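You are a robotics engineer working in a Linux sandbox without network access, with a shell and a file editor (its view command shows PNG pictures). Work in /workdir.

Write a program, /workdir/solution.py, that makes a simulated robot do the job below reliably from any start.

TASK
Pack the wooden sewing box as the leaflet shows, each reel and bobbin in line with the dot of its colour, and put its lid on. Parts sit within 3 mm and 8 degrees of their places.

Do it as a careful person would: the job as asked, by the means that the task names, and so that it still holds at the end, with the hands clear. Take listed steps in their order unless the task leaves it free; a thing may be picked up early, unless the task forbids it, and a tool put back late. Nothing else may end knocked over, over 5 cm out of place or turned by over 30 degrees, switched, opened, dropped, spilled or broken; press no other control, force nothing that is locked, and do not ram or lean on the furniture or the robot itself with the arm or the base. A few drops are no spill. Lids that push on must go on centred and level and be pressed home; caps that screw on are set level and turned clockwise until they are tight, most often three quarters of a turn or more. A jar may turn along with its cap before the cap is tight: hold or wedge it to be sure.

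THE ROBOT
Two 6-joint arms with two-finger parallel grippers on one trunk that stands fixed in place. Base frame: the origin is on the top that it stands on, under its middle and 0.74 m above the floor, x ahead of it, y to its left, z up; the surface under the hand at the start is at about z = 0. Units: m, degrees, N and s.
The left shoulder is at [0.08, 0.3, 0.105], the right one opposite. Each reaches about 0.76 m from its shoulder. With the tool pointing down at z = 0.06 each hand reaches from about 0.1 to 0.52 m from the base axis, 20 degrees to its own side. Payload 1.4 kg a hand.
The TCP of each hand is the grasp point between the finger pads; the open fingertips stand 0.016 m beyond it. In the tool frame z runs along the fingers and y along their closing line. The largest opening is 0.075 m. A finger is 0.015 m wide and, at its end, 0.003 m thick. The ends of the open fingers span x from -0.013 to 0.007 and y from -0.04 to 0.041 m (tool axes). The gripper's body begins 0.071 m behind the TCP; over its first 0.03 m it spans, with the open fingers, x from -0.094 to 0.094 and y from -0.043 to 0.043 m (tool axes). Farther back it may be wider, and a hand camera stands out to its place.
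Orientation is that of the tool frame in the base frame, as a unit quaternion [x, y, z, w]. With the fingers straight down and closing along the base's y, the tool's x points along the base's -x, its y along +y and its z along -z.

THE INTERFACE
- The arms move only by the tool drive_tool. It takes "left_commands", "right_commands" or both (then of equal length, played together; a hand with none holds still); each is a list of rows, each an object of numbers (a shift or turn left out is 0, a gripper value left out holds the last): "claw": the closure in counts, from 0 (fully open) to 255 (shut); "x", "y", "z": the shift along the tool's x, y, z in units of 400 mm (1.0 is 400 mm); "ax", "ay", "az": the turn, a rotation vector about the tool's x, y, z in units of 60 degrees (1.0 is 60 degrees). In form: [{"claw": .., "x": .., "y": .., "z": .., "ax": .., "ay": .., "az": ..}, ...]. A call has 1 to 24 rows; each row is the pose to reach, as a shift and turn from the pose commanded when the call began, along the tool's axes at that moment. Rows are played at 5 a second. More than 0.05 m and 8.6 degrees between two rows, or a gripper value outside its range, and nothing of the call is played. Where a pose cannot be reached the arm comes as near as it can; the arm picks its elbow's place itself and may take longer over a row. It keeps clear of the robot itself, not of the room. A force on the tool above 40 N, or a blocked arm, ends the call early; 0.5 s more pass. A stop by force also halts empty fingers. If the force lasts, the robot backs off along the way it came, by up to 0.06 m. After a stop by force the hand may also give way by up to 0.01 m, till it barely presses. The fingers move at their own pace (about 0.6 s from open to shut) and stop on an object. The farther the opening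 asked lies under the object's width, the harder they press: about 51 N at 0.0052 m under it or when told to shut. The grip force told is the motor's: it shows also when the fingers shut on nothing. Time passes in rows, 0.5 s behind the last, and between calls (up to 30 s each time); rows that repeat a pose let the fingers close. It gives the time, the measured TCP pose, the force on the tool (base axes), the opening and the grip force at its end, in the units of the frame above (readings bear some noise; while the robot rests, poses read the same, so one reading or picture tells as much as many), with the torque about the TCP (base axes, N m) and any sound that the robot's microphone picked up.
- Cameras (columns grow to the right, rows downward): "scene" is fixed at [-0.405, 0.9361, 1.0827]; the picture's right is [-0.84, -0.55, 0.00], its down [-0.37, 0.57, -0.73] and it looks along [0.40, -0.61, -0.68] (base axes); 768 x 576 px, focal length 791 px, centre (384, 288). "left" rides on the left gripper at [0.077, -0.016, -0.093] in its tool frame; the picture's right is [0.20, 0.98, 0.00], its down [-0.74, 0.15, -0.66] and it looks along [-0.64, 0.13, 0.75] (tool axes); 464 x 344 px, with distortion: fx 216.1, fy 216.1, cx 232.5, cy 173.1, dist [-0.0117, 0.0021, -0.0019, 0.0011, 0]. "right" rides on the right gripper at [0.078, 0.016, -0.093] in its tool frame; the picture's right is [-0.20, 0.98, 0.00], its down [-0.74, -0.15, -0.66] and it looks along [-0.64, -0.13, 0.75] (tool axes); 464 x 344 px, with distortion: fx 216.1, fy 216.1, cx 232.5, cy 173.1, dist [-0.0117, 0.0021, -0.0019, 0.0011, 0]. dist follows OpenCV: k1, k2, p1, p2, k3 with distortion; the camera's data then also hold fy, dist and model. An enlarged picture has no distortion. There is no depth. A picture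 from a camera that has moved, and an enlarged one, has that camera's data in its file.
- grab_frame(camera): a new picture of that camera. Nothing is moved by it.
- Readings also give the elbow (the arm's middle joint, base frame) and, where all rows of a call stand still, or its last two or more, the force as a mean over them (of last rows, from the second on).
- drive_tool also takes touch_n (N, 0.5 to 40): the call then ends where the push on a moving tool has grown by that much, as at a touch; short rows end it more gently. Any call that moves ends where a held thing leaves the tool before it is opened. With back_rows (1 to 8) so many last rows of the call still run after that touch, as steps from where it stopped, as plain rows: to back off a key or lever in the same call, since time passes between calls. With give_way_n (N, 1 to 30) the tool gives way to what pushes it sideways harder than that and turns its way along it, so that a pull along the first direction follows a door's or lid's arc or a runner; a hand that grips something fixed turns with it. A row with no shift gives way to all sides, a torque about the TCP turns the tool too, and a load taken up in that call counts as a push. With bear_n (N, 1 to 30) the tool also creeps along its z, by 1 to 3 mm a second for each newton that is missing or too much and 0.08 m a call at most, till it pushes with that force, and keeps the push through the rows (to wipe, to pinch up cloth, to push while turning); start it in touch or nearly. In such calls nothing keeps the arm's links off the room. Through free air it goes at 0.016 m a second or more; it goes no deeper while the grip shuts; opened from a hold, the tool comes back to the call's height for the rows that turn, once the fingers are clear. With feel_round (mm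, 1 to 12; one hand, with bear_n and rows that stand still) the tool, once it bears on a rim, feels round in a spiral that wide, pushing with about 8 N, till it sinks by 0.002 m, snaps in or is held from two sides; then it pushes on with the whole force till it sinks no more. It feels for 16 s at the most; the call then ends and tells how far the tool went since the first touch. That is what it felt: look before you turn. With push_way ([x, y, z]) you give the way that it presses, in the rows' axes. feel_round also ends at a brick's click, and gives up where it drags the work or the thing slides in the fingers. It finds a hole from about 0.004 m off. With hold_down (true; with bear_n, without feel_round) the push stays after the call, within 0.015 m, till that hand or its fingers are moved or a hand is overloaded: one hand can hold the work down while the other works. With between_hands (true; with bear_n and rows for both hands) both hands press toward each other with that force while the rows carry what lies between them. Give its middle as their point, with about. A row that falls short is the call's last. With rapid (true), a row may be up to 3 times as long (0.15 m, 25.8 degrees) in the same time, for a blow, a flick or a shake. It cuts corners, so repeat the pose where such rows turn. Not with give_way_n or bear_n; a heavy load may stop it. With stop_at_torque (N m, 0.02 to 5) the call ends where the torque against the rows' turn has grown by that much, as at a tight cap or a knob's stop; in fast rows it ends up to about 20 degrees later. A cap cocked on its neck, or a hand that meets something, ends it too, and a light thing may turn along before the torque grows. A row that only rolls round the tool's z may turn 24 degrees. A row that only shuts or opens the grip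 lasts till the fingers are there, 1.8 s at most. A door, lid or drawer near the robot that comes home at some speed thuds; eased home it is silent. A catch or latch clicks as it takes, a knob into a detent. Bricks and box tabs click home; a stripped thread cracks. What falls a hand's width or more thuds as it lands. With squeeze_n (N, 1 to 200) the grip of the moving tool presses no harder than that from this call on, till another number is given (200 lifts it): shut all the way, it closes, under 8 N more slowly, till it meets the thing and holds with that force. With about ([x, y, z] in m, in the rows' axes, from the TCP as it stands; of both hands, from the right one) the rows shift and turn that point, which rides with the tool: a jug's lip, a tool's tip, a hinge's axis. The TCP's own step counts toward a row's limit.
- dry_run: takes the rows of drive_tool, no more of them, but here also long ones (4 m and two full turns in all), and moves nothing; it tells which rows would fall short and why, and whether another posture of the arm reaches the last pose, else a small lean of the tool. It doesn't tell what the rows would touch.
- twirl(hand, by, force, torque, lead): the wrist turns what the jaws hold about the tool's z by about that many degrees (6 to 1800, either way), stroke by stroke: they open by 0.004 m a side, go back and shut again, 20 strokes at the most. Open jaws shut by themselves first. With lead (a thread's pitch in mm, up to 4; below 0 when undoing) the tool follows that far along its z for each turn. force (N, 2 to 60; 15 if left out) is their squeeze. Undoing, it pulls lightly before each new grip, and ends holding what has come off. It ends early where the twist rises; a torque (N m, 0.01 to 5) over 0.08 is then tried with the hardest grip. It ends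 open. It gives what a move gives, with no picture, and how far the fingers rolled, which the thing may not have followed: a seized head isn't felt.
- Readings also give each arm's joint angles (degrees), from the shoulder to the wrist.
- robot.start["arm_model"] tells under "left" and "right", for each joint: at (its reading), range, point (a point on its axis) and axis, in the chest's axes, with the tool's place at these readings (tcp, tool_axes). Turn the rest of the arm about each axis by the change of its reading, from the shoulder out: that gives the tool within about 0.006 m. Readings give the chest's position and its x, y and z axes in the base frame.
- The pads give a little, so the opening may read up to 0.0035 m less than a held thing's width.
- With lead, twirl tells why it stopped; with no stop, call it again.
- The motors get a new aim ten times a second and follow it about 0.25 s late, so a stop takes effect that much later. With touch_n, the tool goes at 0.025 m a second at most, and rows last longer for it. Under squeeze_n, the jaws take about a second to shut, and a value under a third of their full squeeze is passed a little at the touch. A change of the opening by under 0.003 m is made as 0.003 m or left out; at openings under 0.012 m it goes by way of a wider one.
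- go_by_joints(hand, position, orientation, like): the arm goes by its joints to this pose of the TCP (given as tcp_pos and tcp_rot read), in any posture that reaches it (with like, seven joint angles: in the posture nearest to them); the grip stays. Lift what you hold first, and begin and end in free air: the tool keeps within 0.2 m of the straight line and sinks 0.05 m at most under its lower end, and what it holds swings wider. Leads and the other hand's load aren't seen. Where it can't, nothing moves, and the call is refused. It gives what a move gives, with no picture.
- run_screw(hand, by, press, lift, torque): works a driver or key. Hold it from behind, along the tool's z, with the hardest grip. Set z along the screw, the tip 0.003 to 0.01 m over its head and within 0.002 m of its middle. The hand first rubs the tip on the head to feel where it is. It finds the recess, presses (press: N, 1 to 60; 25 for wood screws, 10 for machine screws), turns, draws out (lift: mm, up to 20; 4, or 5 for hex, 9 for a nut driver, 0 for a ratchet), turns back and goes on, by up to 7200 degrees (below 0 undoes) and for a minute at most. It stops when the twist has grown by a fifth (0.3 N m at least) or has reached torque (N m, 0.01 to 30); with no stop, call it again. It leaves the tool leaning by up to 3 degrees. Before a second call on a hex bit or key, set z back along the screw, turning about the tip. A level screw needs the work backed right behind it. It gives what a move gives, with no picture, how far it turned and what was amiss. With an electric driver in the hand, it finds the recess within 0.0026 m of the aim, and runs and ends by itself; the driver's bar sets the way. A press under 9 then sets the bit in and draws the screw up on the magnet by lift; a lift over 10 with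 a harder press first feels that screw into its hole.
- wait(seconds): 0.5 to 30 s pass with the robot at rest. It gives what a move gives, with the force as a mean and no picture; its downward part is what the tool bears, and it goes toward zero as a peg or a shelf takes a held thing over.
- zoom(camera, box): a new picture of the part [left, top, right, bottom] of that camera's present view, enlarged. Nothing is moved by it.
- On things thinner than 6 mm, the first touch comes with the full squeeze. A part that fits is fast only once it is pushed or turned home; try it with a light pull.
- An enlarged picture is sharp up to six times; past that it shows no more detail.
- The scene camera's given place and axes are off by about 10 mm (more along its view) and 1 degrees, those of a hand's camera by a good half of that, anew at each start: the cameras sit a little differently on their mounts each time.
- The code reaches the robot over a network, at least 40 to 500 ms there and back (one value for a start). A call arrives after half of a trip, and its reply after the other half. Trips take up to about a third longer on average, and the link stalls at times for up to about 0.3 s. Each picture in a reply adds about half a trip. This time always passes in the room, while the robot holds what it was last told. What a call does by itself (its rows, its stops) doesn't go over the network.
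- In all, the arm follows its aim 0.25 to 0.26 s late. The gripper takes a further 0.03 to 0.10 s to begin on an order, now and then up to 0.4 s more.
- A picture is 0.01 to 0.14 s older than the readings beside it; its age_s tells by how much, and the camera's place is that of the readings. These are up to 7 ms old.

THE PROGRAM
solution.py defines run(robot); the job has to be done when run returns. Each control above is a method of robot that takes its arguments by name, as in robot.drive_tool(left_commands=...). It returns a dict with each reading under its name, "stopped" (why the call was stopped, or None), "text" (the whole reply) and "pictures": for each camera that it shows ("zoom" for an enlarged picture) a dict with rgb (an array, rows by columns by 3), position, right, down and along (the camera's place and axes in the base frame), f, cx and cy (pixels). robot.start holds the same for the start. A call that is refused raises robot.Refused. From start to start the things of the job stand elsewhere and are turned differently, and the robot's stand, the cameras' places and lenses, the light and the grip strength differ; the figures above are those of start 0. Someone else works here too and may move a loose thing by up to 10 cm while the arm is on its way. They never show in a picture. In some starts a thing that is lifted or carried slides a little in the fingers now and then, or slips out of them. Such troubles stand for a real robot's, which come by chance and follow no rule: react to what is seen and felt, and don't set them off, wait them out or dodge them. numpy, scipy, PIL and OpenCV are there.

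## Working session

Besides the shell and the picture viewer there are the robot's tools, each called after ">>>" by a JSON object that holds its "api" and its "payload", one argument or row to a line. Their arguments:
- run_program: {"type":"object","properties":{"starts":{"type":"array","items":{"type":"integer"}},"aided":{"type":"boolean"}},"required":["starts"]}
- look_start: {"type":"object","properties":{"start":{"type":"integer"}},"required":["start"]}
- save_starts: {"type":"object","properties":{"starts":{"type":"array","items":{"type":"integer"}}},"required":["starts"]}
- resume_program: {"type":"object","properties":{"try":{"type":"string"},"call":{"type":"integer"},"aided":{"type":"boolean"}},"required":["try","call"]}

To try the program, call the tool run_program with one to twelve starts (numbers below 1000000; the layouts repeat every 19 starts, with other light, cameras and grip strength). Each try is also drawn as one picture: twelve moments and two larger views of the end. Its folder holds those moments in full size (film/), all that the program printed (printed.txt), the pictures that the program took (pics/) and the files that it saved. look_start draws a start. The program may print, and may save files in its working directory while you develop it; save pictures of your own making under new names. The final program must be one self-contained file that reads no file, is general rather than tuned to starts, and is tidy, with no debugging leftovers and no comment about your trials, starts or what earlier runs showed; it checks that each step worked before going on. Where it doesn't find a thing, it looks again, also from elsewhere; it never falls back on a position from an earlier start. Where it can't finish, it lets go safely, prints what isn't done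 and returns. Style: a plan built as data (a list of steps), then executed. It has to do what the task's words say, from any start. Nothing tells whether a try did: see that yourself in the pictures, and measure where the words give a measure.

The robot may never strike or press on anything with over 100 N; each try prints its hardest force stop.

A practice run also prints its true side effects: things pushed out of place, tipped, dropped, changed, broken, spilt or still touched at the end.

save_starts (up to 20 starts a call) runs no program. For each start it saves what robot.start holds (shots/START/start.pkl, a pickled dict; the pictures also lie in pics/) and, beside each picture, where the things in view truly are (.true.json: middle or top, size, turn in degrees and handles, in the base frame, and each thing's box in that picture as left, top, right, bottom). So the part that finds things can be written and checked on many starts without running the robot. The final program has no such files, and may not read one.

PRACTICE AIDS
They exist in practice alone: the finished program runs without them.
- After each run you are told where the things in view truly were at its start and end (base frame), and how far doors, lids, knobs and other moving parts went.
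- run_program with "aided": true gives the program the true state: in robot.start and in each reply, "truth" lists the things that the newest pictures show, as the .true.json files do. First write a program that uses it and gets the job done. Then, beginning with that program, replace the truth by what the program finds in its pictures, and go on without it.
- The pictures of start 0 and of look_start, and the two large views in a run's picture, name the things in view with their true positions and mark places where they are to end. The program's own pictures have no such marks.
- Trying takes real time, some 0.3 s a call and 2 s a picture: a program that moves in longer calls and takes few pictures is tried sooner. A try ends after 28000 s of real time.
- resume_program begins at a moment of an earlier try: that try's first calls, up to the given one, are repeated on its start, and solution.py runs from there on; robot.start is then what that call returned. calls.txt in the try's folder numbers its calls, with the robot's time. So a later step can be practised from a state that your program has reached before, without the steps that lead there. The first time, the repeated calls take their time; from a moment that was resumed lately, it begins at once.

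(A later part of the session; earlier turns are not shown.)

```bash
cd /workdir; wc -l mod/*; cat mod/skills.py
```

```text
      0 mod/__pycache__
    178 mod/arm.py
     87 mod/belief.py
     57 mod/dev.py
    139 mod/geometry.py
      6 mod/head.txt
    140 mod/job.py
    295 mod/planner.py
    248 mod/search.py
    232 mod/shapes.py
    356 mod/skills.py
    310 mod/vision.py
    220 mod/world.py
   2268 total
from search import *

# ---------------------------------------------------------------- taking and placing

SQUEEZE, HOPS, HOVER, LEAN = 45, 14, 3 * MM, 9 * DEG
JUST_GRIPPED, AT_REST, SLID = spread((1.5, 0.6, 1.5), 0.8), spread((0.8, 0.4, 0.8), (0.5, 1.3, 0.5)), spread((3.5, 0.6, 3.5), (1.5, 7, 1.5))


def about_centre(cov, tool, centre):
    """The covariance of a twist, given about the pinch in the tool's axes, about another point in the outer axes."""
    A = block_diag(tool[:3, :3], tool[:3, :3])
    A[:3, 3:] = np.cross(tool[:3, :3].T, centre - apply(tool, PINCH)).T
    return A @ cov @ A.T


class Hunch:
    """Where a seat may truly be, as shifts and a turn from where it is seen, after the places where the part did not go in.
    It is least sure along the line of sight."""

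    def __init__(self, part, ray):
        self.half, self.play = part.kind.shape.hi[1::-1] * (not part.kind.round), np.array(part.play) * MM
        steps = np.array(list(itertools.product(range(-9, 10), range(-9, 10), range(-4, 5) if self.half.any() else [0])))
        self.spots, self.odds = steps * (0.5 * MM, 0.5 * MM, 0.3 * DEG), 1 + dot(steps ** 2, 1 / np.array([12, 12, 6]))
        self.odds = (self.odds - (steps[:, :2] @ unit(ray)[:2]) ** 2 / 13) ** -4

    def enters(self, spot):
        off = np.abs(spot[..., None, :] - self.spots)
        return 0.5 - 0.5 * np.tanh((off[..., :2] + off[..., 2:] * self.half - self.play).max(-1) / (0.5 * MM))

    def best(self):
        spots = self.spots[np.argsort(-self.odds)[:150]]
        return spots[(self.enters(spots) @ self.odds).argmax()]

    def rule_out(self, spot):
        self.odds *= 1 - 0.8 * self.enters(spot)


class Packer(Finder):
    """Takes parts and sets them down under the hands' cameras. perch is the hand that works low down and the height above it;
    first_grip is how the held part sat in the fingers when it was lifted or last slid."""

    perch, first_grip, width = None, None, 0.0

    def router(self, part, goal, *without):
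        return Router(self.belief, self.terrain(part, *without), part.kind, goal, part.T)

    def approach(self, move):
        """Brings the tool to where it can come straight down, over the box to above its rim; tells whether it could."""
        if not np.isfinite(move.cost):
            raise NoGrip('no grip fits')
        lifts = np.linspace(move.lift, max(move.lift, move.final * ((RIM + 6) * MM - move.T[Z, 3])), 5)
        reached = joint_room(self.belief.joints(move.hand, shift(z=lifts) @ move.tool)) > 1.5 * DEG
        self.perch, above, opening = None, shift(z=max(lifts[reached], default=move.lift)) @ move.tool, None if self.held else self.gape(move)
        self.park(*set(SIDE) - {move.hand})
        try:
            self.travel(move.hand, self.belief.joints(move.hand, above), opening, [self.belief.joints(move.hand, move.tool)])
        except NoWay:
            dev('  no way')
            self.belief.shunned[move.hand].append((self.belief.joints(move.hand, move.tool), 20))
            return False
        self.arms[move.hand].home_in(above, opening)
        self.perch = move.hand, move.tool[Z, 3] + move.lift
        return True

    def withdraw(self):
        if self.perch:
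            hand, height = self.perch
            self.arms[hand].rise(max(height - self.arms[hand].tool[Z, 3], MM), bool(self.held))
            self.perch = None

    def gape(self, move):
        """How wide the fingers may open above a part, to be out of the camera's way."""
        terrain, tool = self.terrain(), shift(z=move.lift - 4 * MM) @ move.tool
        return max(w for w in (WIDE, 0.055, 0.04, move.opening) if w == move.opening or terrain.clearance(carry(tool, hand_balls(w))) > 5 * MM)

    def close_up(self, camera, body):
        return self.picture(camera, body.centre + 1.5 * (body.corners - body.centre), 4.5)

    def sight(self, view, part, near, far, T=None):
        """Where a view shows a part: near its place or near T, unless it fits clearly better farther off; and whether it does."""
        others, body = self.scenery(view, part), part.body
        near = Sighting(view, body if T is None else Body(body.shape, T), others, part.kind.colour, near)
        far = Sighting(view, body, others, part.kind.colour, far)
        dev('   ', *(f'{s.match:.2f}/{s.score:.2f}' for s in (near, far)), f'seen {near.seen:.2f}', end='')
        return (far, True) if far.score + 0.5 * far.match > near.score + 0.5 * near.match + 0.1 else (near, False)

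    # ------------------------------------------------------------ taking

    def study(self, part, hand):
        """Looks at a part from close by, and tells how far above its ground it seems to be."""
        view = self.picture(hand)
        self.align(view)
        self.review(view, part)
        view, shape = self.close_up(hand, part.body), part.kind.shape
        far = spread((5, 5, 4), (0.6, 0.6, 2)) if shape is LID else spread((4, 4, 1.5), 4)
        sighting, _ = self.sight(view, part, spread((1.5, 1.5, 1), 1), far)
        T, tilt = sighting.T, np.arccos(min(abs(sighting.T[Z, Z]), 1))
        dev(' study', (T - part.T)[:3, 3] / MM, f'tilt {tilt / DEG:.1f}', true_off(self, view, part, T))
        dump(self, view, part, part.T, 'study')  # dev
        if sighting.match + sighting.score < 0.9 or sighting.seen < 0.2:
            if part.vouched:
                return 0.0
            part.lost = True
            raise Trouble(f'the {part.name} is not seen where it was')
        centre, level = apply(T, shape.centre), min(tilt, 90 * DEG - tilt) < 5 * DEG
        if tilt < 5 * DEG or part.kind.round:
            heading, pitch = T[:2, X if tilt < 5 * DEG else Z], np.arccos(np.clip(T[Z, Z], -1, 1))
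            pitch = np.round(pitch / (90 * DEG)) * 90 * DEG if level else pitch
            T = shift(*centre) @ turn(Z, np.arctan2(*heading[::-1])) @ turn(Y, pitch) @ shift(*-shape.centre)
        above = apply(T, shape.points)[:, Z].min() - self.ground(centre, part)
        above *= level and abs(above) < 4 * MM
        part.T = shift(z=-above) @ T
        return above

    def take(self, part, goal):
        move = self.router(part, goal).take(part.T)
        for _ in range(6):
            if not self.approach(move):
                move = self.router(part, goal).take(part.T)
                continue
            above = self.study(part, move.hand)
            last, move = move, self.router(part, goal).take(part.T, nearness=2.0)
            dev('  take', move.hand, f'cost {move.cost:.1f} room {move.room / MM:.1f} above {above / MM:.1f}')
            if move.hand == last.hand and alike(move.tool, last.tool, 8 * MM, 10 * DEG):
                break
        else:
            raise Trouble(f'no grip on the {part.name}')
        arm, tool, part.vouched = self.arms[move.hand], shift(z=above) @ move.tool, False
        arm.home_in(shift(z=move.lift - 4 * MM) @ tool, move.opening)
        self.perch = move.hand, tool[Z, 3] + move.lift
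        lag = arm.descend(tool)
        dev('  down', (arm.tool - tool)[:3, 3] / MM, arm.sag / DEG)
        if lag < 3.5 * MM:
            before = arm.tool  # dev
            arm.grip(0, squeeze_n=SQUEEZE)
            grip = inv(arm.tool) @ shift(z=above) @ part.T
            dev('  grip', f'{arm.opening / MM:.1f}', move.width / MM, (inv(before) @ arm.tool)[:3, 3] / MM)
            if -4.5 * MM < arm.opening - move.width < 1.5 * MM:
                self.held, self.holder, self.width = part, move.hand, move.width
                self.grip = self.first_grip = shift(y=-apply(grip, part.kind.shape.centre)[Y]) @ grip
                self.withdraw()
                return self.check_load(self.holder, JUST_GRIPPED)
            arm.grip(move.opening)
        self.belief.shunned[move.hand].append((arm.q, 3))
        raise Trouble(f'the fingers missed the {part.name}')

    def check_load(self, camera, doubt=AT_REST, view=None):
        """Measures how the held part sits in the fingers; it may have slid."""
        part, centre = self.held, apply(self.load(), self.held.kind.shape.centre)
        view = view or self.close_up(camera, Body(part.kind.shape, self.load()))
        tool = self.arms[self.holder].tool
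        sighting, slid = self.sight(view, part, about_centre(doubt, tool, centre), about_centre(SLID, tool, centre), tool @ self.first_grip)
        dump(self, view, part, part.T, 'load')  # dev
        d = untwist(inv(tool) @ sighting.T @ inv(self.first_grip), apply(inv(tool), part.body.centre))  # dev
        if sighting.quality > 0.42:
            self.grip = inv(tool) @ sighting.T
            if slid or doubt is JUST_GRIPPED:
                self.first_grip = self.grip
        dev(' load' + ' SLID' * slid, d[:3] / MM, d[3:] / DEG, true_off(self, view, part, self.load()))

    # ------------------------------------------------------------ placing

    def put(self, goal):
        """Brings the held part to its seat at goal, or to a stop on the way."""
        part, arm, router = self.held, self.arms[self.holder], self.router(self.held, goal)
        move = router.put(arm.hand, self.grip, self.width)
        for _ in range(6):
            dev('  put', f'cost {move.cost:.1f} room {move.room / MM:.1f}', move.final, move.T[:3, 3] / MM if move.hand else '')
            if not self.approach(move):
                move = router.put(arm.hand, self.grip, self.width)
                continue
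            if move.final:
                self.watch()
            else:
                self.check_load(arm.hand)
            last, move = move, router.put(arm.hand, self.grip, self.width, nearness=2.0)
            if move.final == last.final and alike(move.tool, last.tool, 8 * MM, 10 * DEG):
                break
        else:
            raise Trouble(f'no way to set the {part.name} down')
        if move.final:
            self.insert(move)
        else:
            arm.glide(shift(z=4 * MM) @ move.tool)
            lag = arm.glide(shift(z=-3 * MM) @ move.tool, 2 * MM)
            dev('  stop', lag / MM)
        arm.ease()
        arm.grip(move.opening)
        self.held, part.packed, part.T = None, move.final, move.T
        self.withdraw()
        if move.final:
            arm.grip(self.gape(move))
            self.inspect(part, arm.hand)

    def watch(self):
        """Looks at the box and at the part held over it. The lid hides the box from the hand's camera and, low down, from all."""
        part, hand, lid = self.held, self.holder, self.held.kind.shape is LID
        view = self.close_up('scene', self.landmark('box')) if lid else self.picture(hand)
        for mm, least in ((0.3, 0.45),) if lid else ((0.7, 0.45), (6, 0.55)):
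            self.belief.loosen('box', spread((mm, mm, 0), (0, 0, mm / 3.5)))
            if (score := self.align(view).get('box', lid)) >= least:
                break
        else:
            dump(self, view, part, part.T, 'nobox')  # dev
            self.belief.shunned[hand].append((self.arms[hand].q, 2))
            raise Trouble('the box is not seen where it was')
        dev(f'    box {score:.2f}' + '!' * (mm > 1), end='')
        if view.name == hand:
            self.check_load(hand)
        else:
            self.check_load(view.name, spread((2, 2, 0.7), 0.5), view)
        return (self.held.body.centre - view.eye) @ self.goal(part)[:3, :3]

    def over(self, move, height, spot=(0, 0, 0), lean=None):
        """The tool's pose that holds the part so high over its seat, shifted and turned by spot, and leaning over one end of its foot."""
        grip, goal, lean = self.grip, self.goal(self.held), move.lean if lean is None else lean
        end = np.sign(lean) * self.held.kind.shape.hi[X]
        there = shift(*spot[:2], height) @ turn(Z, spot[2]) @ shift(end - lean / LEAN * 3 * MM) @ turn(Y, lean) @ shift(-end)
        return goal @ there @ inv(goal) @ self.held.kind.nearest(goal, move.tool @ grip) @ inv(grip)

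    def off_seat(self, move):
        """How far the held part is shifted and turned from its seat, and how high above it the highest corner of its foot is."""
        goal, kind = self.goal(self.held), self.held.kind
        T = inv(goal) @ self.arms[self.holder].tool @ inv(self.over(move, 0)) @ goal
        corners = kind.shape.corners * (1, 1, 0) * 0.9 * (not kind.round)
        return np.r_[T[:2, 3], np.arctan2(T[Y, X], T[X, X])], apply(T, corners)[:, Z].max()

    def insert(self, move):
        """Lowers the held part softly; while it is held up, looks where it has landed, hops to the likeliest place and tries there."""
        part, arm, catch = self.held, self.arms[self.holder], self.held.catch * MM
        if part.kind.shape is DIVIDER:
            self.duck_in(move)
        move.lean = lean = self.leaning(move) if part.kind.shape is CHALK else 0.0
        arm.home_in(self.over(move, catch + HOVER))
        hunch, drift = Hunch(part, self.watch()), np.zeros(3)
        for _ in range(HOPS):
            spot, move.lean = hunch.best(), lean
            aim = spot - drift
            aim = aim + BIAS * (part.kind.shape is DIVIDER and _ == 0)  # dev
            for _ in range(3):
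                arm.home_in(self.over(move, catch + HOVER, aim))
                off = np.abs(self.off_seat(move)[0] - aim)
                dev('  hover', spot / (MM, MM, DEG), (self.off_seat(move)[0] - aim) / (MM, MM, DEG), f'{(self.off_seat(move)[1] - catch) / MM:.1f}')
                if (off[:2] + off[2] * hunch.half < np.maximum(0.75 * hunch.play, 0.6 * MM)).all():
                    break
            if (self.tip_in if lean else self.rub_in if part.kind.shape is DIVIDER else self.lower)(move, aim):
                return
            felt = self.off_seat(move)  # dev
            self.watch()
            landed, height = self.off_seat(move)
            dev('  BLOCKED', landed / (MM, MM, DEG), f'rest {(catch - height) / MM:.1f} felt', felt[0] / (MM, MM, DEG), f'{(catch - felt[1]) / MM:.1f}')
            hunch.rule_out(landed)
            drift += 0.3 * np.clip(landed - spot, *np.outer((-1, 1), (1.5 * MM, 1.5 * MM, 0.5 * DEG)))
            arm.rise(max(catch - height, 0) + 2 * HOVER, True)
        if part.kind.shape not in (DIVIDER, LID):
            self.belief.shunned[arm.hand].append((arm.q, 4))
        raise Trouble(f'the {part.name} does not go in')

    def leaning(self, move):
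        """Toward which end there is room for the chalk to lean on its way in."""
        terrain, low = self.terrain(), self.held.catch * MM - 8 * MM
        tools = np.array([[self.over(move, low, (x * lean / LEAN * MM, 0, 0), lean) for x in (0, 4)] for lean in (LEAN, -LEAN)])
        cost = strain(self.belief, terrain, self.holder, tools, self.width, 0, 12 * MM, self.held.body.corners)[0].max(1)
        dev('  lean', cost)
        return (LEAN, -LEAN)[cost.argmin()] * np.isfinite(cost.min())

    def tip_in(self, move, spot):
        """Dips the low end of a leaning part into its slot, draws it up to the slot's end and rights it; tells whether it got home."""
        arm, catch, lean = self.arms[self.holder], self.held.catch * MM, move.lean
        arm.glide(self.over(move, catch - 6.5 * MM, spot), 2.5 * MM)
        dev('  dip', self.off_seat(move)[0] / (MM, MM, DEG), f'{(catch - self.off_seat(move)[1]) / MM:.1f}', arm.force)
        if self.off_seat(move)[1] > catch - 3.6 * MM:
            return False
        way = [(2, 1), (4, 1), (6, 1), (7, 1), *((3 + 4 * share, share) for share in (1, 0.85, 0.65, 0.45, 0.25, 0.1, 0))]
        spot, move.lean = self.off_seat(move)[0] * (0, 1, 1), 0.0
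        arm.sweep(self.belief.joints(arm.hand, np.array([self.over(move, catch - 6.5 * MM, spot + (x * lean / LEAN * MM, 0, 0), share * lean)
                                                          for x, share in way])))
        dev('  righted', self.off_seat(move)[0] / (MM, MM, DEG), f'{(catch - self.off_seat(move)[1]) / MM:.1f}', arm.force)
        return self.lower(move, self.off_seat(move)[0])

    def duck_in(self, move):
        """Takes the divider past the box's rim turned aside, where it has room at both ends."""
        arm, low = self.arms[self.holder], self.held.catch * MM + 2 * HOVER
        spot = max([(0, 0, 16 * DEG), (0, 0, -16 * DEG)], key=lambda s: joint_room(self.belief.joints(arm.hand, self.over(move, low, s))))
        arm.home_in(self.over(move, (RIM - FLOOR) * MM + 2 * HOVER, spot))
        if arm.descend(self.over(move, low, spot), 3 * MM) > 3.5 * MM:
            raise Trouble('the divider is caught on the rim')
        arm.glide(self.over(move, low))

    def rub_in(self, move, spot):
        """Lowers the divider; if it lands on its guides, rubs it to and fro so that its ends drop into their slots."""
        arm, across = self.arms[self.holder], self.goal(self.held)[:3, Y]
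        if self.lower(move, spot):
            return True
        landed, sway = arm.tool, 0
        for end in (7, -7, 11, -11, 0):
            way, sway = np.linspace(sway, end, abs(end - sway) // 2 + 1)[1:, None] * across - (0, 0, 4), end
            arm.sweep(self.belief.joints(arm.hand, shift(*way.T * MM) @ landed))
            dev('  rub', end, self.off_seat(move)[0] / (MM, MM, DEG), f'{(landed - arm.tool)[Z, 3] / MM:.1f} {self.off_seat(move)[1] / MM:.1f}', arm.force)
        return self.lower(move, self.off_seat(move)[0])

    def lower(self, move, spot):
        """Lowers the held part in short steps and, once it is in, presses it home; tells whether it is."""
        part, arm, catch = self.held, self.arms[self.holder], self.held.catch * MM
        floor, extra = min(move.drop, part.kind.drop) - 2 * MM, 2.5 * MM
        height = max(min(catch, self.off_seat(move)[1]) - 5 * MM, floor)
        while True:
            lag = arm.glide(self.over(move, height, spot), 2.5 * MM if height > catch - 8 * MM else 4 * MM)
            reached = self.off_seat(move)[1]
            dev('  in', f'{height / MM:.1f} lag {lag / MM:.1f}', self.off_seat(move)[0] / (MM, MM, DEG), f'{reached / MM:.1f}', arm.force)
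            if lag < 2.5 * MM and height > floor:
                height = height - 9 * MM if height > floor + 12 * MM else floor
            elif extra and floor + 3.5 * MM < reached < catch - 0.8 * MM and not part.tight:
                height, extra = height - extra, 0
            else:
                break
        if reached > catch - (1.2 if part.tight else 2.5) * MM:
            return False
        for force in (12, 19, 26) if part.tight else (5,):
            if force <= part.tight or floor + 3.5 * MM < self.off_seat(move)[1] < catch - 2 * MM:
                arm.press(self.over(move, floor + 2 * MM, self.off_seat(move)[0]), self.goal(part)[:3, 3], force)
                dev('  after', f'{self.off_seat(move)[1] / MM:.1f}')
        return self.off_seat(move)[1] < max(min(0.6 * catch, 6 * MM), min(catch - 2.5 * MM, floor + 5 * MM))

    # ------------------------------------------------------------ checking

    def verdict(self, part, view):
        """Whether a view shows a packed part on its seat (None if it doesn't tell), and where it does show it."""
        sighting, _ = self.sight(view, part, spread((0.5, 0.5, 0.7), 1), spread((1.5, 1.5, 3.5), (5, 5, 2)))
        off, tilt = apply(sighting.T, part.kind.shape.centre) - part.body.centre, angle_between(sighting.T[:3, Z], part.T[:3, Z])
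        most_off, most_tilt = (3.5 * MM, 0.9 * DEG) if part.kind.shape is LID else (2.8 * MM, 7 * DEG)
        dev(' seat', part.name, off / MM, f'tilt {tilt / DEG:.1f}', true_off(self, view, part, part.T))
        if sighting.seen < 0.3:
            return None, part.T
        return sighting.match + sighting.score > 0.8 and length(off) < most_off and tilt < most_tilt, sighting.T

    def inspect(self, part, hand):
        """Looks whether a part is on its seat, if need be from other sides too; if not, it counts as loose again."""
        against = []
        for side in (None, 0.8, -0.8):
            views = self.glimpse(part.body.centre, side, 0.13) if side else [self.picture(hand)]
            for view in views:
                if not side:
                    self.align(view)
                self.things()
                view = self.close_up(view.name, part.body)
                dump(self, view, part, part.T, 'seat')  # dev
                seated, T = self.verdict(part, view)
                if seated:
                    return
                against += [T] * (seated is not None)
            if len(against) > 1:
                break
        if against:
            part.packed, part.T = False, against[-1]
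            raise Trouble(f'the {part.name} is not on its seat')wc: mod/__pycache__: Is a directory
```

```bash
cd /workdir; sed -n 150,260p runs/027_start8/dev.txt; for s in 4 2 10; do echo == $s; cat runs/027_start$s/dev.txt; done
```

```text
  in 41.1 lag 2.1 [8.1 0.1 1. ] 44.3 [-4.7  1.8  7.5]
  in 32.1 lag 8.8 [ 7.9 -0.2  0.9] 42.3 [-6.5  2.6 16. ]
  in 29.6 lag 11.2 [ 7.9 -0.5  0.7] 42.5 [-9.5  3.3 17.9]
TROUBLE the left arm fell short 227
TROUBLE the left hand does not come free 233
TROUBLE the left hand does not come free 235
TROUBLE the left hand does not come free 237
TROUBLE the left hand does not come free 239
  landmark box 0.79
  landmark board 0.89
divider 244 410 917
  hunt divider [398.2 283.5  61.9] 0.48 1
  found divider [395.3 253.6  62.6] [-0.  -0.1  1. ]
    -0.14/0.08 0.33/0.42 seen 0.87 study [14.9 -3.5 -0.3] tilt 3.3 
TROUBLE the divider is not seen where it was 259
  landmark box 0.78
  landmark board 0.87
divider 264 440 965
  hunt divider [228.1 298.7  56.9] 0.54 6
  hunt divider [484.5 -70.4  30.9] 0.55 7
  found divider [484.6 -92.   30.4] [ 0. -0.  1.]
    0.23/0.30 0.34/0.51 seen 0.73 study [ 8.1  0.7 -1.9] tilt 1.8 
TROUBLE the divider is not seen where it was 300
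  landmark box 0.78
  landmark board 0.88
divider 305 532 1123
  hunt divider [469.4 -30.1  60. ] 0.61 0
  hunt divider [484.3 -73.8  30.6] 0.53 1
  hunt divider [484.5 -63.3  30.7] 0.59 7
  found divider [484.6 -41.9  30.4] [0. 0. 1.]
    0.42/0.22 0.24/0.24 seen 0.76 study [ 4.2 -0.8  0.1] tilt 1.7 
TROUBLE the divider is not seen where it was 348
  landmark box 0.79
  landmark board 0.91
divider 353 629 1305
  hunt divider [483.9 -98.5  31.2] 0.52 0
  found divider [ 484.1 -102.7   30.1] [0. 0. 1.]
    0.20/0.31 0.28/0.50 seen 0.73 study [ 8.9 -4.4 -0. ] tilt 5.9 
TROUBLE the divider is not seen where it was 363
  landmark box 0.79
  landmark board 0.87
divider 368 662 1365
  hunt divider [484.7 -20.4  30.3] 0.56 0
  hunt divider [486.7 -68.7  31. ] 0.49 1
  hunt divider [486.7 -68.8  31. ] 0.49 6
  found divider [ 453.2 -123.9   82. ] [-0.3 -0.1  0.9]
  review white reel 0.19 [0. 0. 0.]
    0.06/0.19 0.07/0.28 seen 0.61 study [-1.2 -0.3  0.1] tilt 20.9 
TROUBLE the divider is not seen where it was 409
  landmark box 0.80
  landmark board 0.90
divider 414 766 1552
  hunt divider [484.4 -35.7  30.7] 0.61 0
  hunt divider [486.4 -70.3  31. ] 0.51 2
  found divider [ 452.4 -118.5   81.2] [-0.1 -0.2  1. ]
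  review white reel 0.11 [0. 0. 0.]
    0.04/0.16 -0.08/0.29 seen 1.00 study [ 1.5  0.2 -0.1] tilt 12.0 
TROUBLE the divider is not seen where it was 435
  landmark box 0.80
  landmark board 0.90
divider 440 828 1660
  hunt divider [ 483.5 -100.7   30.7] 0.59 0
  found divider [ 483.8 -100.1   30.5] [-0.  0.  1.]
  review black bobbin 0.24 [0. 0. 0.]
    0.26/0.19 0.38/0.50 seen 0.83 study [ 4.1 -4.5 -0.3] tilt 5.1 
TROUBLE the divider is not seen where it was 450
  landmark box 0.80
  landmark board 0.87
divider 455 862 1716
  hunt divider [484.4 -32.9  31.3] 0.55 0
  hunt divider [484.5 -43.5  30.7] 0.48 2
  found divider [478.1 -38.3  30.1] [-0. -0.  1.]
    0.57/0.29 0.46/0.22 seen 0.90 study [ 2.5 -0.8  0.9] tilt 1.1 
TROUBLE the divider is not seen where it was 478
  landmark box 0.80
  landmark board 0.92
divider 484 921 1818
  hunt divider [484.5 -37.7  30.5] 0.61 0
  hunt divider [483.8 -65.2  30.4] 0.52 1
  hunt divider [483.7 -72.3  31.5] 0.55 7
  found divider [ 484.  -101.    30.6] [-0. -0.  1.]
  review black bobbin 0.29 [0. 0. 0.]
    0.20/0.23 0.44/0.63 seen 0.73 study [ 0.5 -2.2  0. ] tilt 8.5 
  take right cost 6.5 room 29.3 above -0.0
    0.15/0.30 0.16/0.41 seen 0.58 study [ 4.1 -0.4  0.1] tilt 9.4 
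TROUBLE the divider is not seen where it was 538
  landmark box 0.79
  landmark board 0.87
divider 543 1035 2016
  hunt divider [484.3 -22.6  31.3] 0.49 0
  hunt divider [466.1 -64.7  31.1] 0.50 1
  found divider [478.1 -51.3  29.7] [0. 0. 1.]
    0.51/0.22 0.49/0.28 seen 0.90 study [ 4.7 -1.9  1.6] tilt 0.6 
TROUBLE the divider is not seen where it was 563
  landmark box 0.79
  landmark board 0.93
divider 569 1095 2118
  hunt divider [484.6 -21.5  31. ] 0.50 0
  hunt divider [483.9 -68.5  30.7] 0.51 1
  found divider [480.6 -89.8  30.6] [-0. -0.  1.]
    0.23/0.19 0.40/0.66 seen 0.71 study [ 5.2 -7.  -0.9] tilt 7.5 
  take right cost 6.0 room 25.2 above -0.0
    0.22/0.36 0.28/0.53 seen 0.59 study [ 7.3 -1.  -1.4] tilt 8.7 
TROUBLE the divider is not seen where it was 599
  landmark box 0.80
  landmark board 0.87
divider 604 1166 2242
TROUBLE the divider could not be packed 604
  DRY right hand would fall short: row 3 (row 3: joint 4 at its end (1 is at the shoulder); short by 0.009 m and 2.0 degrees; another posture of the arm reaches the last pose) [-0.3  0.4 79.  81.3  0.2 -0.4] [  0. -60. 120.  80.   0.   0.]
  DRY right hand would fall short: row 3 (row 3: joint 4 at its end (1 is at the shoulder); short by 0.009 m and 2.0 degrees; another posture of the arm reaches the last pose) [-0.3  0.4 79.  81.3  0.2 -0.4] [  0. -60. 120.  80.   0.   0.]
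END ['slide the divider in', 'check the packed box', 'put the lid on'] 608 1172.4 2250
== 4
calibrate left 0.91 [ 5.4 -0.4 12.8 -0.3 -0.5 -0.1]
calibrate right 0.95 [-0.4  4.1 -0.2 -0.  -0.2  0.7]
dots ('white', 'black', 'red', 'blue', 'yellow') [0 1 2 3 4]
divider 43 59 135
    0.79/0.93 0.83/0.93 seen 0.60 study [-1.1  0.5  1. ] tilt 0.5 
  take right cost 3.2 room 17.0 above -0.0
  down [-0.8  0.4 -1.5] [-0.  -0.1 -0.2  0.2 -0.1 -0.1]
  grip 4.2 5.0 [-0.1 -0.  -0. ]
    0.90/0.70 0.90/0.69 seen 0.79 load [-1.2  0.2 -0.1] [-0.4 -0.   0.5] 
  put cost 1.6 room 16.5 True [243.4 260.8   8.6]
    box 0.90    0.77/0.77 0.82/0.78 seen 0.79 load [0.2 0.  0.1] [ 0.2  0.3 -0.3] 
    box 0.90    0.81/0.83 0.81/0.82 seen 0.80 load [-0.3 -0.1  0.4] [-0.1 -0.  -0.2] 
  hover [0. 0. 0.] [-0.3  1.2 -0.1] 3.7
  hover [0. 0. 0.] [-0.3  1.6 -0.1] 3.1
  hover [0. 0. 0.] [-1.3  0.8 -0.2] 2.5
  in 41.1 lag 8.3 [-1.6  1.9  0.5] 50.6 [1.8 3.7 4. ]
  rub 7 [-2.2  4.6  0.7] -0.7 52.3 [0.8 1.6 0.9]
  rub -7 [-1.6 -3.9  0.7] -0.3 51.1 [ 0.  -1.3  0.4]
  rub 11 [-2.2  0.9  1.2] 0.3 51.1 [-2.3 -0.4  2.3]
  rub -11 [-2.  -2.9 -0. ] -0.1 51.2 [ 0.1 -1.5  0.2]
  rub 0 [-2.5  1.2  0.3] 0.0 51.5 [-1.6 -2.9  1.2]
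  in 41.1 lag 8.5 [-2.4  0.9  0.2] 50.7 [-2.5 -7.1 -0.9]
    box 0.89    0.77/0.81 0.77/0.79 seen 0.79 load [-0.2 -0.1  0.4] [ 0.2 -0.1 -0.1] 
  BLOCKED [-1.7 -0.8  1. ] rest -1.5 felt [-2.4  0.9  0.2] -4.6
  hover [0. 0. 0.] [-1.3  0.2 -0.1] 3.0
  in 41.1 lag 9.2 [-1.1  0.6 -0.2] 51.7 [0.7 5.9 2.9]
  rub 7 [-1.8  3.2  0.1] -0.2 52.4 [0.9 1.6 1.4]
  rub -7 [-0.6 -5.9 -0. ] -0.0 52.1 [-0.9 -0.3  0.6]
  rub 11 [-1.8  1.6  0.5] 0.8 52.1 [1.4 7.7 1.4]
  rub -11 [-0.7 -2.5 -0.6] 2.3 49.4 [ 1.  -3.  -0.6]
  rub 0 [-0.5  1.3 -0.2] 5.2 46.0 [0.3 2.1 0.1]
  in 41.0 lag 1.5 [-0.7  1.6 -0.2] 42.6 [-0.1 -0.9 -0.6]
  in 32.0 lag 0.6 [-0.7  1.3 -0.3] 32.6 [ 0.3  1.  -0.5]
  in 23.0 lag 1.6 [-1.2  0.5 -0.1] 24.8 [ 0.7  0.7 -0.2]
  in 14.0 lag 0.2 [-1.4  1.7 -0.2] 14.6 [-0.6 -1.5 -0.4]
  in 5.0 lag 1.6 [-1.2  0.9 -0.3] 6.9 [ 0.1 -0.7  0.5]
  in -2.0 lag 5.6 [-2.7  1.2 -0.3] 4.5 [-0.3  2.3  3.3]
  in -4.5 lag 8.3 [-2.8  1.2 -0.3] 4.9 [1.1 3.3 4. ]
  pressed 5 [-0.5 -1.1  2. ] [-0.4 -0.4  7.2]
  after 4.4
    0.47/0.98 0.48/0.98 seen 0.32 seat divider [-0.2  0.1 -0.2] tilt 0.3 
    0.82/0.96 0.82/0.96 seen 0.97 seat divider [-0.   0.1 -0.6] tilt 1.0 
lid 106 183 373
    0.75/0.30 0.74/0.73 seen 0.32 study [-6.9  4.3  0.7] tilt 1.3 
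  take left cost 0.2 room 99.5 above 0.7
  down [-1.1  0.2 -0.5] [ 0.   0.1 -0.1  0.  -0.   0. ]
  grip 17.6 18.0 [ 0.3 -0.1  1.7]
    0.90/0.74 0.90/0.71 seen 0.27 load [ 1.5  0.2 -0.3] [-0.6 -1.3 -0.1] 
  put cost 0.1 room 98.0 True [301.1 235.4  62. ]
    box 0.91    0.90/0.88 0.88/0.88 seen 0.18 load [-0.4 -1.2 -0.5] [0.1 0.2 0.1] 
    box 0.89    0.89/0.85 0.90/0.87 seen 0.19 load [-0.4 -0.9 -0.1] [0.1 0.1 0.1] 
  hover [0. 0. 0.] [0.1 0.8 0.1] 3.3
  hover [0. 0. 0.] [ 0.7  1.  -0.1] 1.7
  hover [0. 0. 0.] [ 0.2 -0.7 -0. ] 3.2
  in 1.0 lag 0.7 [-0.  -0.3 -0.1] 2.1 [ 0.  -0.8 -1.1]
  in -2.0 lag 0.1 [ 1.1 -0.5 -0. ] -1.6 [-2.6 -0.4 -0.1]
  pressed 12 [-0.1 -0.  -2.3] [-1.3 -1.8  7.3]
  after -1.5
  pressed 19 [ 0.2 -0.1 -2.7] [-2.5 -1.4 14.1]
  after -1.3
    0.83/0.83 0.82/0.82 seen 0.32 seat lid [ 0.6  1.  -1.2] tilt 0.2 
END [] 145 242.5 497
== 2
calibrate left 0.93 [ 1.3  8.4 10.9 -0.1 -0.3  0.5]
calibrate right 0.92 [ 0.7 -2.8  3.1  0.4  0.2  0.8]
  DRY left hand would fall short: row 20 (row 20: the arm would meet the robot's body; short by 0.034 m and 5.0 degrees; no clear posture reaches the last pose from here; it does with the tool turned by [-2 [ 74.7 -35.4 125.3  69.9   0.6  -0.2] [ 75. -75. 150.  45.   0.   0.]
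  DRY left hand would fall short: row 20 (row 20: the arm would meet the robot's body; short by 0.034 m and 5.0 degrees; no clear posture reaches the last pose from here; it does with the tool turned by [-2 [ 74.7 -35.4 125.3  69.9   0.6  -0.2] [ 75. -75. 150.  45.   0.   0.]
  DRY left hand would fall short: row 20 (row 20: the arm would meet the robot's body; short by 0.034 m and 5.0 degrees; no clear posture reaches the last pose from here; it does with the tool turned by [-2 [ 74.7 -35.4 125.3  69.9   0.6  -0.2] [ 75. -75. 150.  45.   0.   0.]
dots ('white', 'black', 'red', 'blue', 'yellow') [0 1 2 3 4]
divider 48 80 151
    0.61/0.96 0.52/0.98 seen 1.00 study [-2.2 -0.7 -0.7] tilt 1.2 
  take right cost 5.0 room 24.2 above -2.3
  down [-0.3  0.3 -1.5] [-0.  -0.1 -0.1  0.  -0.  -0.1]
  grip 4.1 5.0 [ 0.9 -0.6  0.9]
    0.62/0.72 0.61/0.70 seen 0.68 load [-0.5 -0.7  1. ] [-0.7 -0.6  0.3] 
  put cost 4.4 room 90.7 False [190. -60.   0.]
    0.71/0.69 0.72/0.72 seen 0.68 load [ 0.1 -0.1 -0.1] [ 0.1 -0.1  0.1] 
  stop 1.0205784659720953
divider 69 146 273
    0.68/0.67 0.72/0.94 seen 0.66 study [-0.3 -3.2 -0.6] tilt 1.5 
  take left cost 0.2 room 98.3 above -0.6
  down [0.7 0.4 0.1] [-0.   0.1  0.   0.1  0.1  0.1]
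  grip 4.1 5.0 [ 0.1 -0.   0.5]
    0.60/1.00 0.60/1.00 seen 0.60 load [-0.1  0.9 -1. ] [-0.8  0.2 -0.2] 
  put cost 0.1 room 19.8 True [364.2 294.8   8.6]
    box 0.84    0.67/1.00 0.66/1.00 seen 0.58 load [-0.  -0.9  1.1] [ 1.1 -1.7  0. ] 
    box 0.82    0.67/1.00 0.67/1.00 seen 0.60 load [-0.1 -0.9  1. ] [ 1.1 -1.5  0. ] 
  hover [0. 0. 0.] [ 1.4  0.6 -0. ] 5.0
  hover [0. 0. 0.] [ 1.5  1.2 -0.1] 4.8
  hover [0. 0. 0.] [ 1.5  1.  -0.3] 4.1
  in 41.1 lag 6.5 [1.7 2.4 0.4] 47.8 [-2.  -0.9  4.5]
  rub 7 [2.3 6.2 0.9] 0.4 47.3 [-1.4  0.2  2.5]
  rub -7 [ 2.1 -1.3  0.3] 0.7 47.2 [ 1.7 -2.1  3.3]
  rub 11 [2.  3.1 0.3] 1.8 46.1 [-2.4  2.5  2.5]
  rub -11 [ 1.9 -2.5  0.1] 3.2 44.6 [ 0.  -2.1  0.1]
  rub 0 [2.1 0.2 0.2] 5.2 43.0 [-2.7  1.3 -0.7]
  in 38.0 lag -1.5 [2.2 0.4 0.2] 36.5 [0.7 0.7 0. ]
  in 29.0 lag -3.6 [2.7 0.2 0.2] 25.9 [-1.6 -1.5  0.2]
  in 20.0 lag -1.5 [2.7 0.1 0.2] 18.9 [-0.3 -0.7 -0.5]
  in 11.0 lag -0.9 [ 3.  -0.1  0.2] 10.6 [-0.1  0.3 -0.4]
  in 2.0 lag -0.8 [ 2.9 -0.   0.2] 1.4 [-0.8  0.9  0.6]
  in -2.0 lag 2.2 [2.9 0.3 0.2] 0.4 [-1.3 -0.4  4. ]
    0.54/0.98 0.55/0.98 seen 0.68 seat divider [-0.   0.  -0.4] tilt 0.3 
    0.27/0.94 0.26/0.94 seen 0.82 seat divider [-0.   0.2 -0.1] tilt 0.2 
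lid 119 241 454
    0.73/0.72 0.73/0.72 seen 0.31 study [-5.3  3.  -1. ] tilt 1.9 
  take left cost 0.3 room 99.5 above -1.0
  down [-0.2  1.6 -0.8] [ 0.   0.2 -0.1 -0.1  0.2  0.2]
  grip 17.8 18.0 [-0.3  0.   0. ]
    0.85/0.79 0.85/0.80 seen 0.28 load [ 0.4  0.3 -0.4] [-0.4 -1.7  0. ] 
  put cost 0.2 room 98.0 True [367.3 231.2  62. ]
    box 0.86    0.93/0.99 0.93/0.99 seen 0.29 load [-0.8  0.5 -0.3] [-0.  -0.2  0.1] 
    box 0.81    0.92/0.99 0.92/0.94 seen 0.27 load [-0.7  0.4 -0.4] [-0.1 -0.2  0. ] 
  hover [0. 0. 0.] [ 0.2 -0.4 -0.1] 2.1
  in 1.0 lag 0.2 [ 0.3 -0.1 -0.1] 1.5 [ 1.9 -0.7 -0.1]
  in -2.0 lag 0.4 [ 0.2 -0.3  0.1] -1.1 [-1.2  0.6 -0.1]
  pressed 12 [-0.7 -0.6 -2.3] [-0.6 -0.4  7.9]
  after -1.0
  pressed 19 [-0.7 -0.6 -3.3] [-1.2  0.7 17.1]
  after -0.6
    0.87/0.86 0.87/0.85 seen 0.32 seat lid [ 0.7  0.6 -0.6] tilt 0.2 
END [] 152 308.8 583
== 10
calibrate left 0.93 [ 2.6 -1.8 -4.2  0.5  0.3 -0.5]
calibrate right 0.95 [ 0.4  3.1 -4.6  0.3 -0.5  1. ]
dots ('white', 'black', 'red', 'blue', 'yellow') [0 1 2 3 4]
divider 45 62 163
  review white reel 0.29 [0. 0. 0.]
    0.75/0.97 0.76/0.97 seen 0.75 study [-0.3  0.9 -0. ] tilt 0.3 
  take right cost 2.2 room 17.2 above -0.6
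  down [-0.2  1.4  1.1] [-0.  -0.2 -0.3  0.3  0.   0. ]
  grip 4.0 5.0 [0.4 0.8 1.4]
    0.83/0.70 0.83/0.71 seen 0.84 load [-0.3  0.1  0.6] [ 0.  -0.2  0.4] 
  put cost 1.2 room 12.0 True [247.1 226.6   8.6]
    box 0.91    0.73/0.52 0.77/0.71 seen 0.87 load SLID [ 3.1 -0.2  5.5] [-0.1 -0.2  0. ] 
    box 0.90    0.82/0.78 0.82/0.78 seen 0.84 load [ 0.2 -0.   0.1] [0.  0.1 0. ] 
  hover [0. 0. 0.] [-1.6  0.2  0.2] 3.9
  hover [0. 0. 0.] [-1.8  0.8  0.2] 4.6
  hover [0. 0. 0.] [-2.1 -0.2 -0.1] 3.1
  in 41.1 lag 7.6 [-2.2  2.4  0.6] 50.0 [-2.  -0.6 -0.6]
  rub 7 [-1.2  5.9  0.8] 0.1 49.6 [-1.1 -2.4  0.1]
  rub -7 [-3.6  1.1  0.4] -2.9 54.1 [3.9 6.1 3.4]
  rub 11 [-2.   9.   0.8] -1.5 52.0 [2.2 3.3 1.4]
  rub -11 [-3.9 -2.   0.5] -2.8 53.8 [1.6 1.8 2.3]
  rub 0 [-2.4  0.2  0.7] -0.8 51.2 [-1.1 -1.5 -0.6]
  in 41.1 lag 8.9 [-3.5 -1.6  1. ] 51.3 [1.3 0.1 2. ]
    box 0.90    0.83/0.83 0.83/0.83 seen 0.84 load [ 0.1 -0.   0.1] [-0.  0.  0.] 
  BLOCKED [-1.2 -0.5  0.9] rest -0.4 felt [-3.5 -1.6  1. ] -5.2
  hover [0. 0. 0.] [-2.2  0.6  0.2] 5.5
  hover [0. 0. 0.] [-1.9  2.7 -0.1] 5.2
  hover [0. 0. 0.] [-2.5  0.4  0.2] 4.7
  in 41.1 lag 8.0 [-2.5  0.2  0.1] 50.3 [-0.8 -1.7  1.5]
  rub 7 [-0.8  3.9 -0.1] 0.4 49.8 [-1.4 -0.6  0.6]
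  rub -7 [-2.9  0.9 -0. ] -1.7 53.0 [2.1 1.6 1.5]
  rub 11 [-1.2  7.3  0.2] -0.4 50.7 [-1.5 -0.4  0.5]
  rub -11 [-3.6 -1.4 -0.4] -1.0 52.0 [2.1 2.8 1.8]
  rub 0 [-1.8  0.7 -0.1] 3.0 47.0 [-0.4 -1.3 -1. ]
  in 41.1 lag 1.1 [-1.9  0.9 -0.1] 42.4 [-0.3 -0.8 -1. ]
  in 32.1 lag 0.7 [-1.9  1.1 -0.2] 33.1 [ 0.6  0.9 -0.3]
  in 23.1 lag 0.6 [-1.9  1.  -0.1] 23.7 [1.5 3.  0.2]
  in 14.1 lag 1.9 [-2.2  0.8  0.1] 16.1 [-0.1  1.7 -0.2]
  in 5.1 lag 2.3 [-2.6  0.7 -0.1] 7.7 [0.8 2.5 0.7]
  in -2.0 lag 4.9 [-3.4  1.   0. ] 3.8 [-0.7 -2.4  0.7]
  in -4.5 lag 7.3 [-3.4  1.1 -0. ] 3.6 [-0.9 -0.7  1.1]
  pressed 5 [-0.6 -1.   1.5] [-1.6  0.3  5.4]
  after 3.9
    0.52/1.00 0.52/1.00 seen 0.53 seat divider [-0.8 -0.  -0.5] tilt 0.5 
    0.50/0.78 0.44/0.83 seen 0.98 seat divider [-0.1  0.  -0.3] tilt 1.1 
lid 109 198 417
    0.83/0.83 0.83/0.83 seen 0.37 study [-2.1  4.8 -0. ] tilt 1.3 
  take left cost 0.2 room 99.5 above -0.0
  down [0.4 0.2 0.3] [ 0.  -0.1 -0.2  0.2 -0.1  0. ]
  grip 17.7 18.0 [ 0.3 -0.3  1. ]
    0.88/0.78 0.87/0.74 seen 0.39 load [-0.5  0.1 -0.2] [-0.1  0.9 -0.4] 
  put cost 0.1 room 98.0 True [310.9 234.   62. ]
    box 0.77    0.68/0.76 0.63/0.71 seen 0.62 load [ 1.5 -3.3 -0.7] [-0.8  0.2  0.1] 
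    box 0.86    0.68/0.61 0.68/0.63 seen 0.62 load [ 1.  -1.3  0.7] [ 0.1 -0.   0.1] 
  hover [0. 0. 0.] [ 0.3 -0.   0. ] 1.5
  in 1.0 lag 0.1 [-0.2  0.1 -0.2] 1.3 [ 0.1 -0.3 -1.5]
  in -2.0 lag 1.2 [-0.6  0.  -0.1] -0.1 [ 0.8 -2.1 -1.4]
  pressed 12 [-0.7  0.3 -3.3] [-1.2  0.6  9. ]
  after -0.5
  pressed 19 [ 0.3  0.7 -3.7] [ 1.5 -1.3 18.1]
  after -2.0
    0.82/0.76 0.84/0.80 seen 0.38 seat lid [-0.2  0.4 -1.1] tilt 0.4 
END [] 147 254.9 539
```

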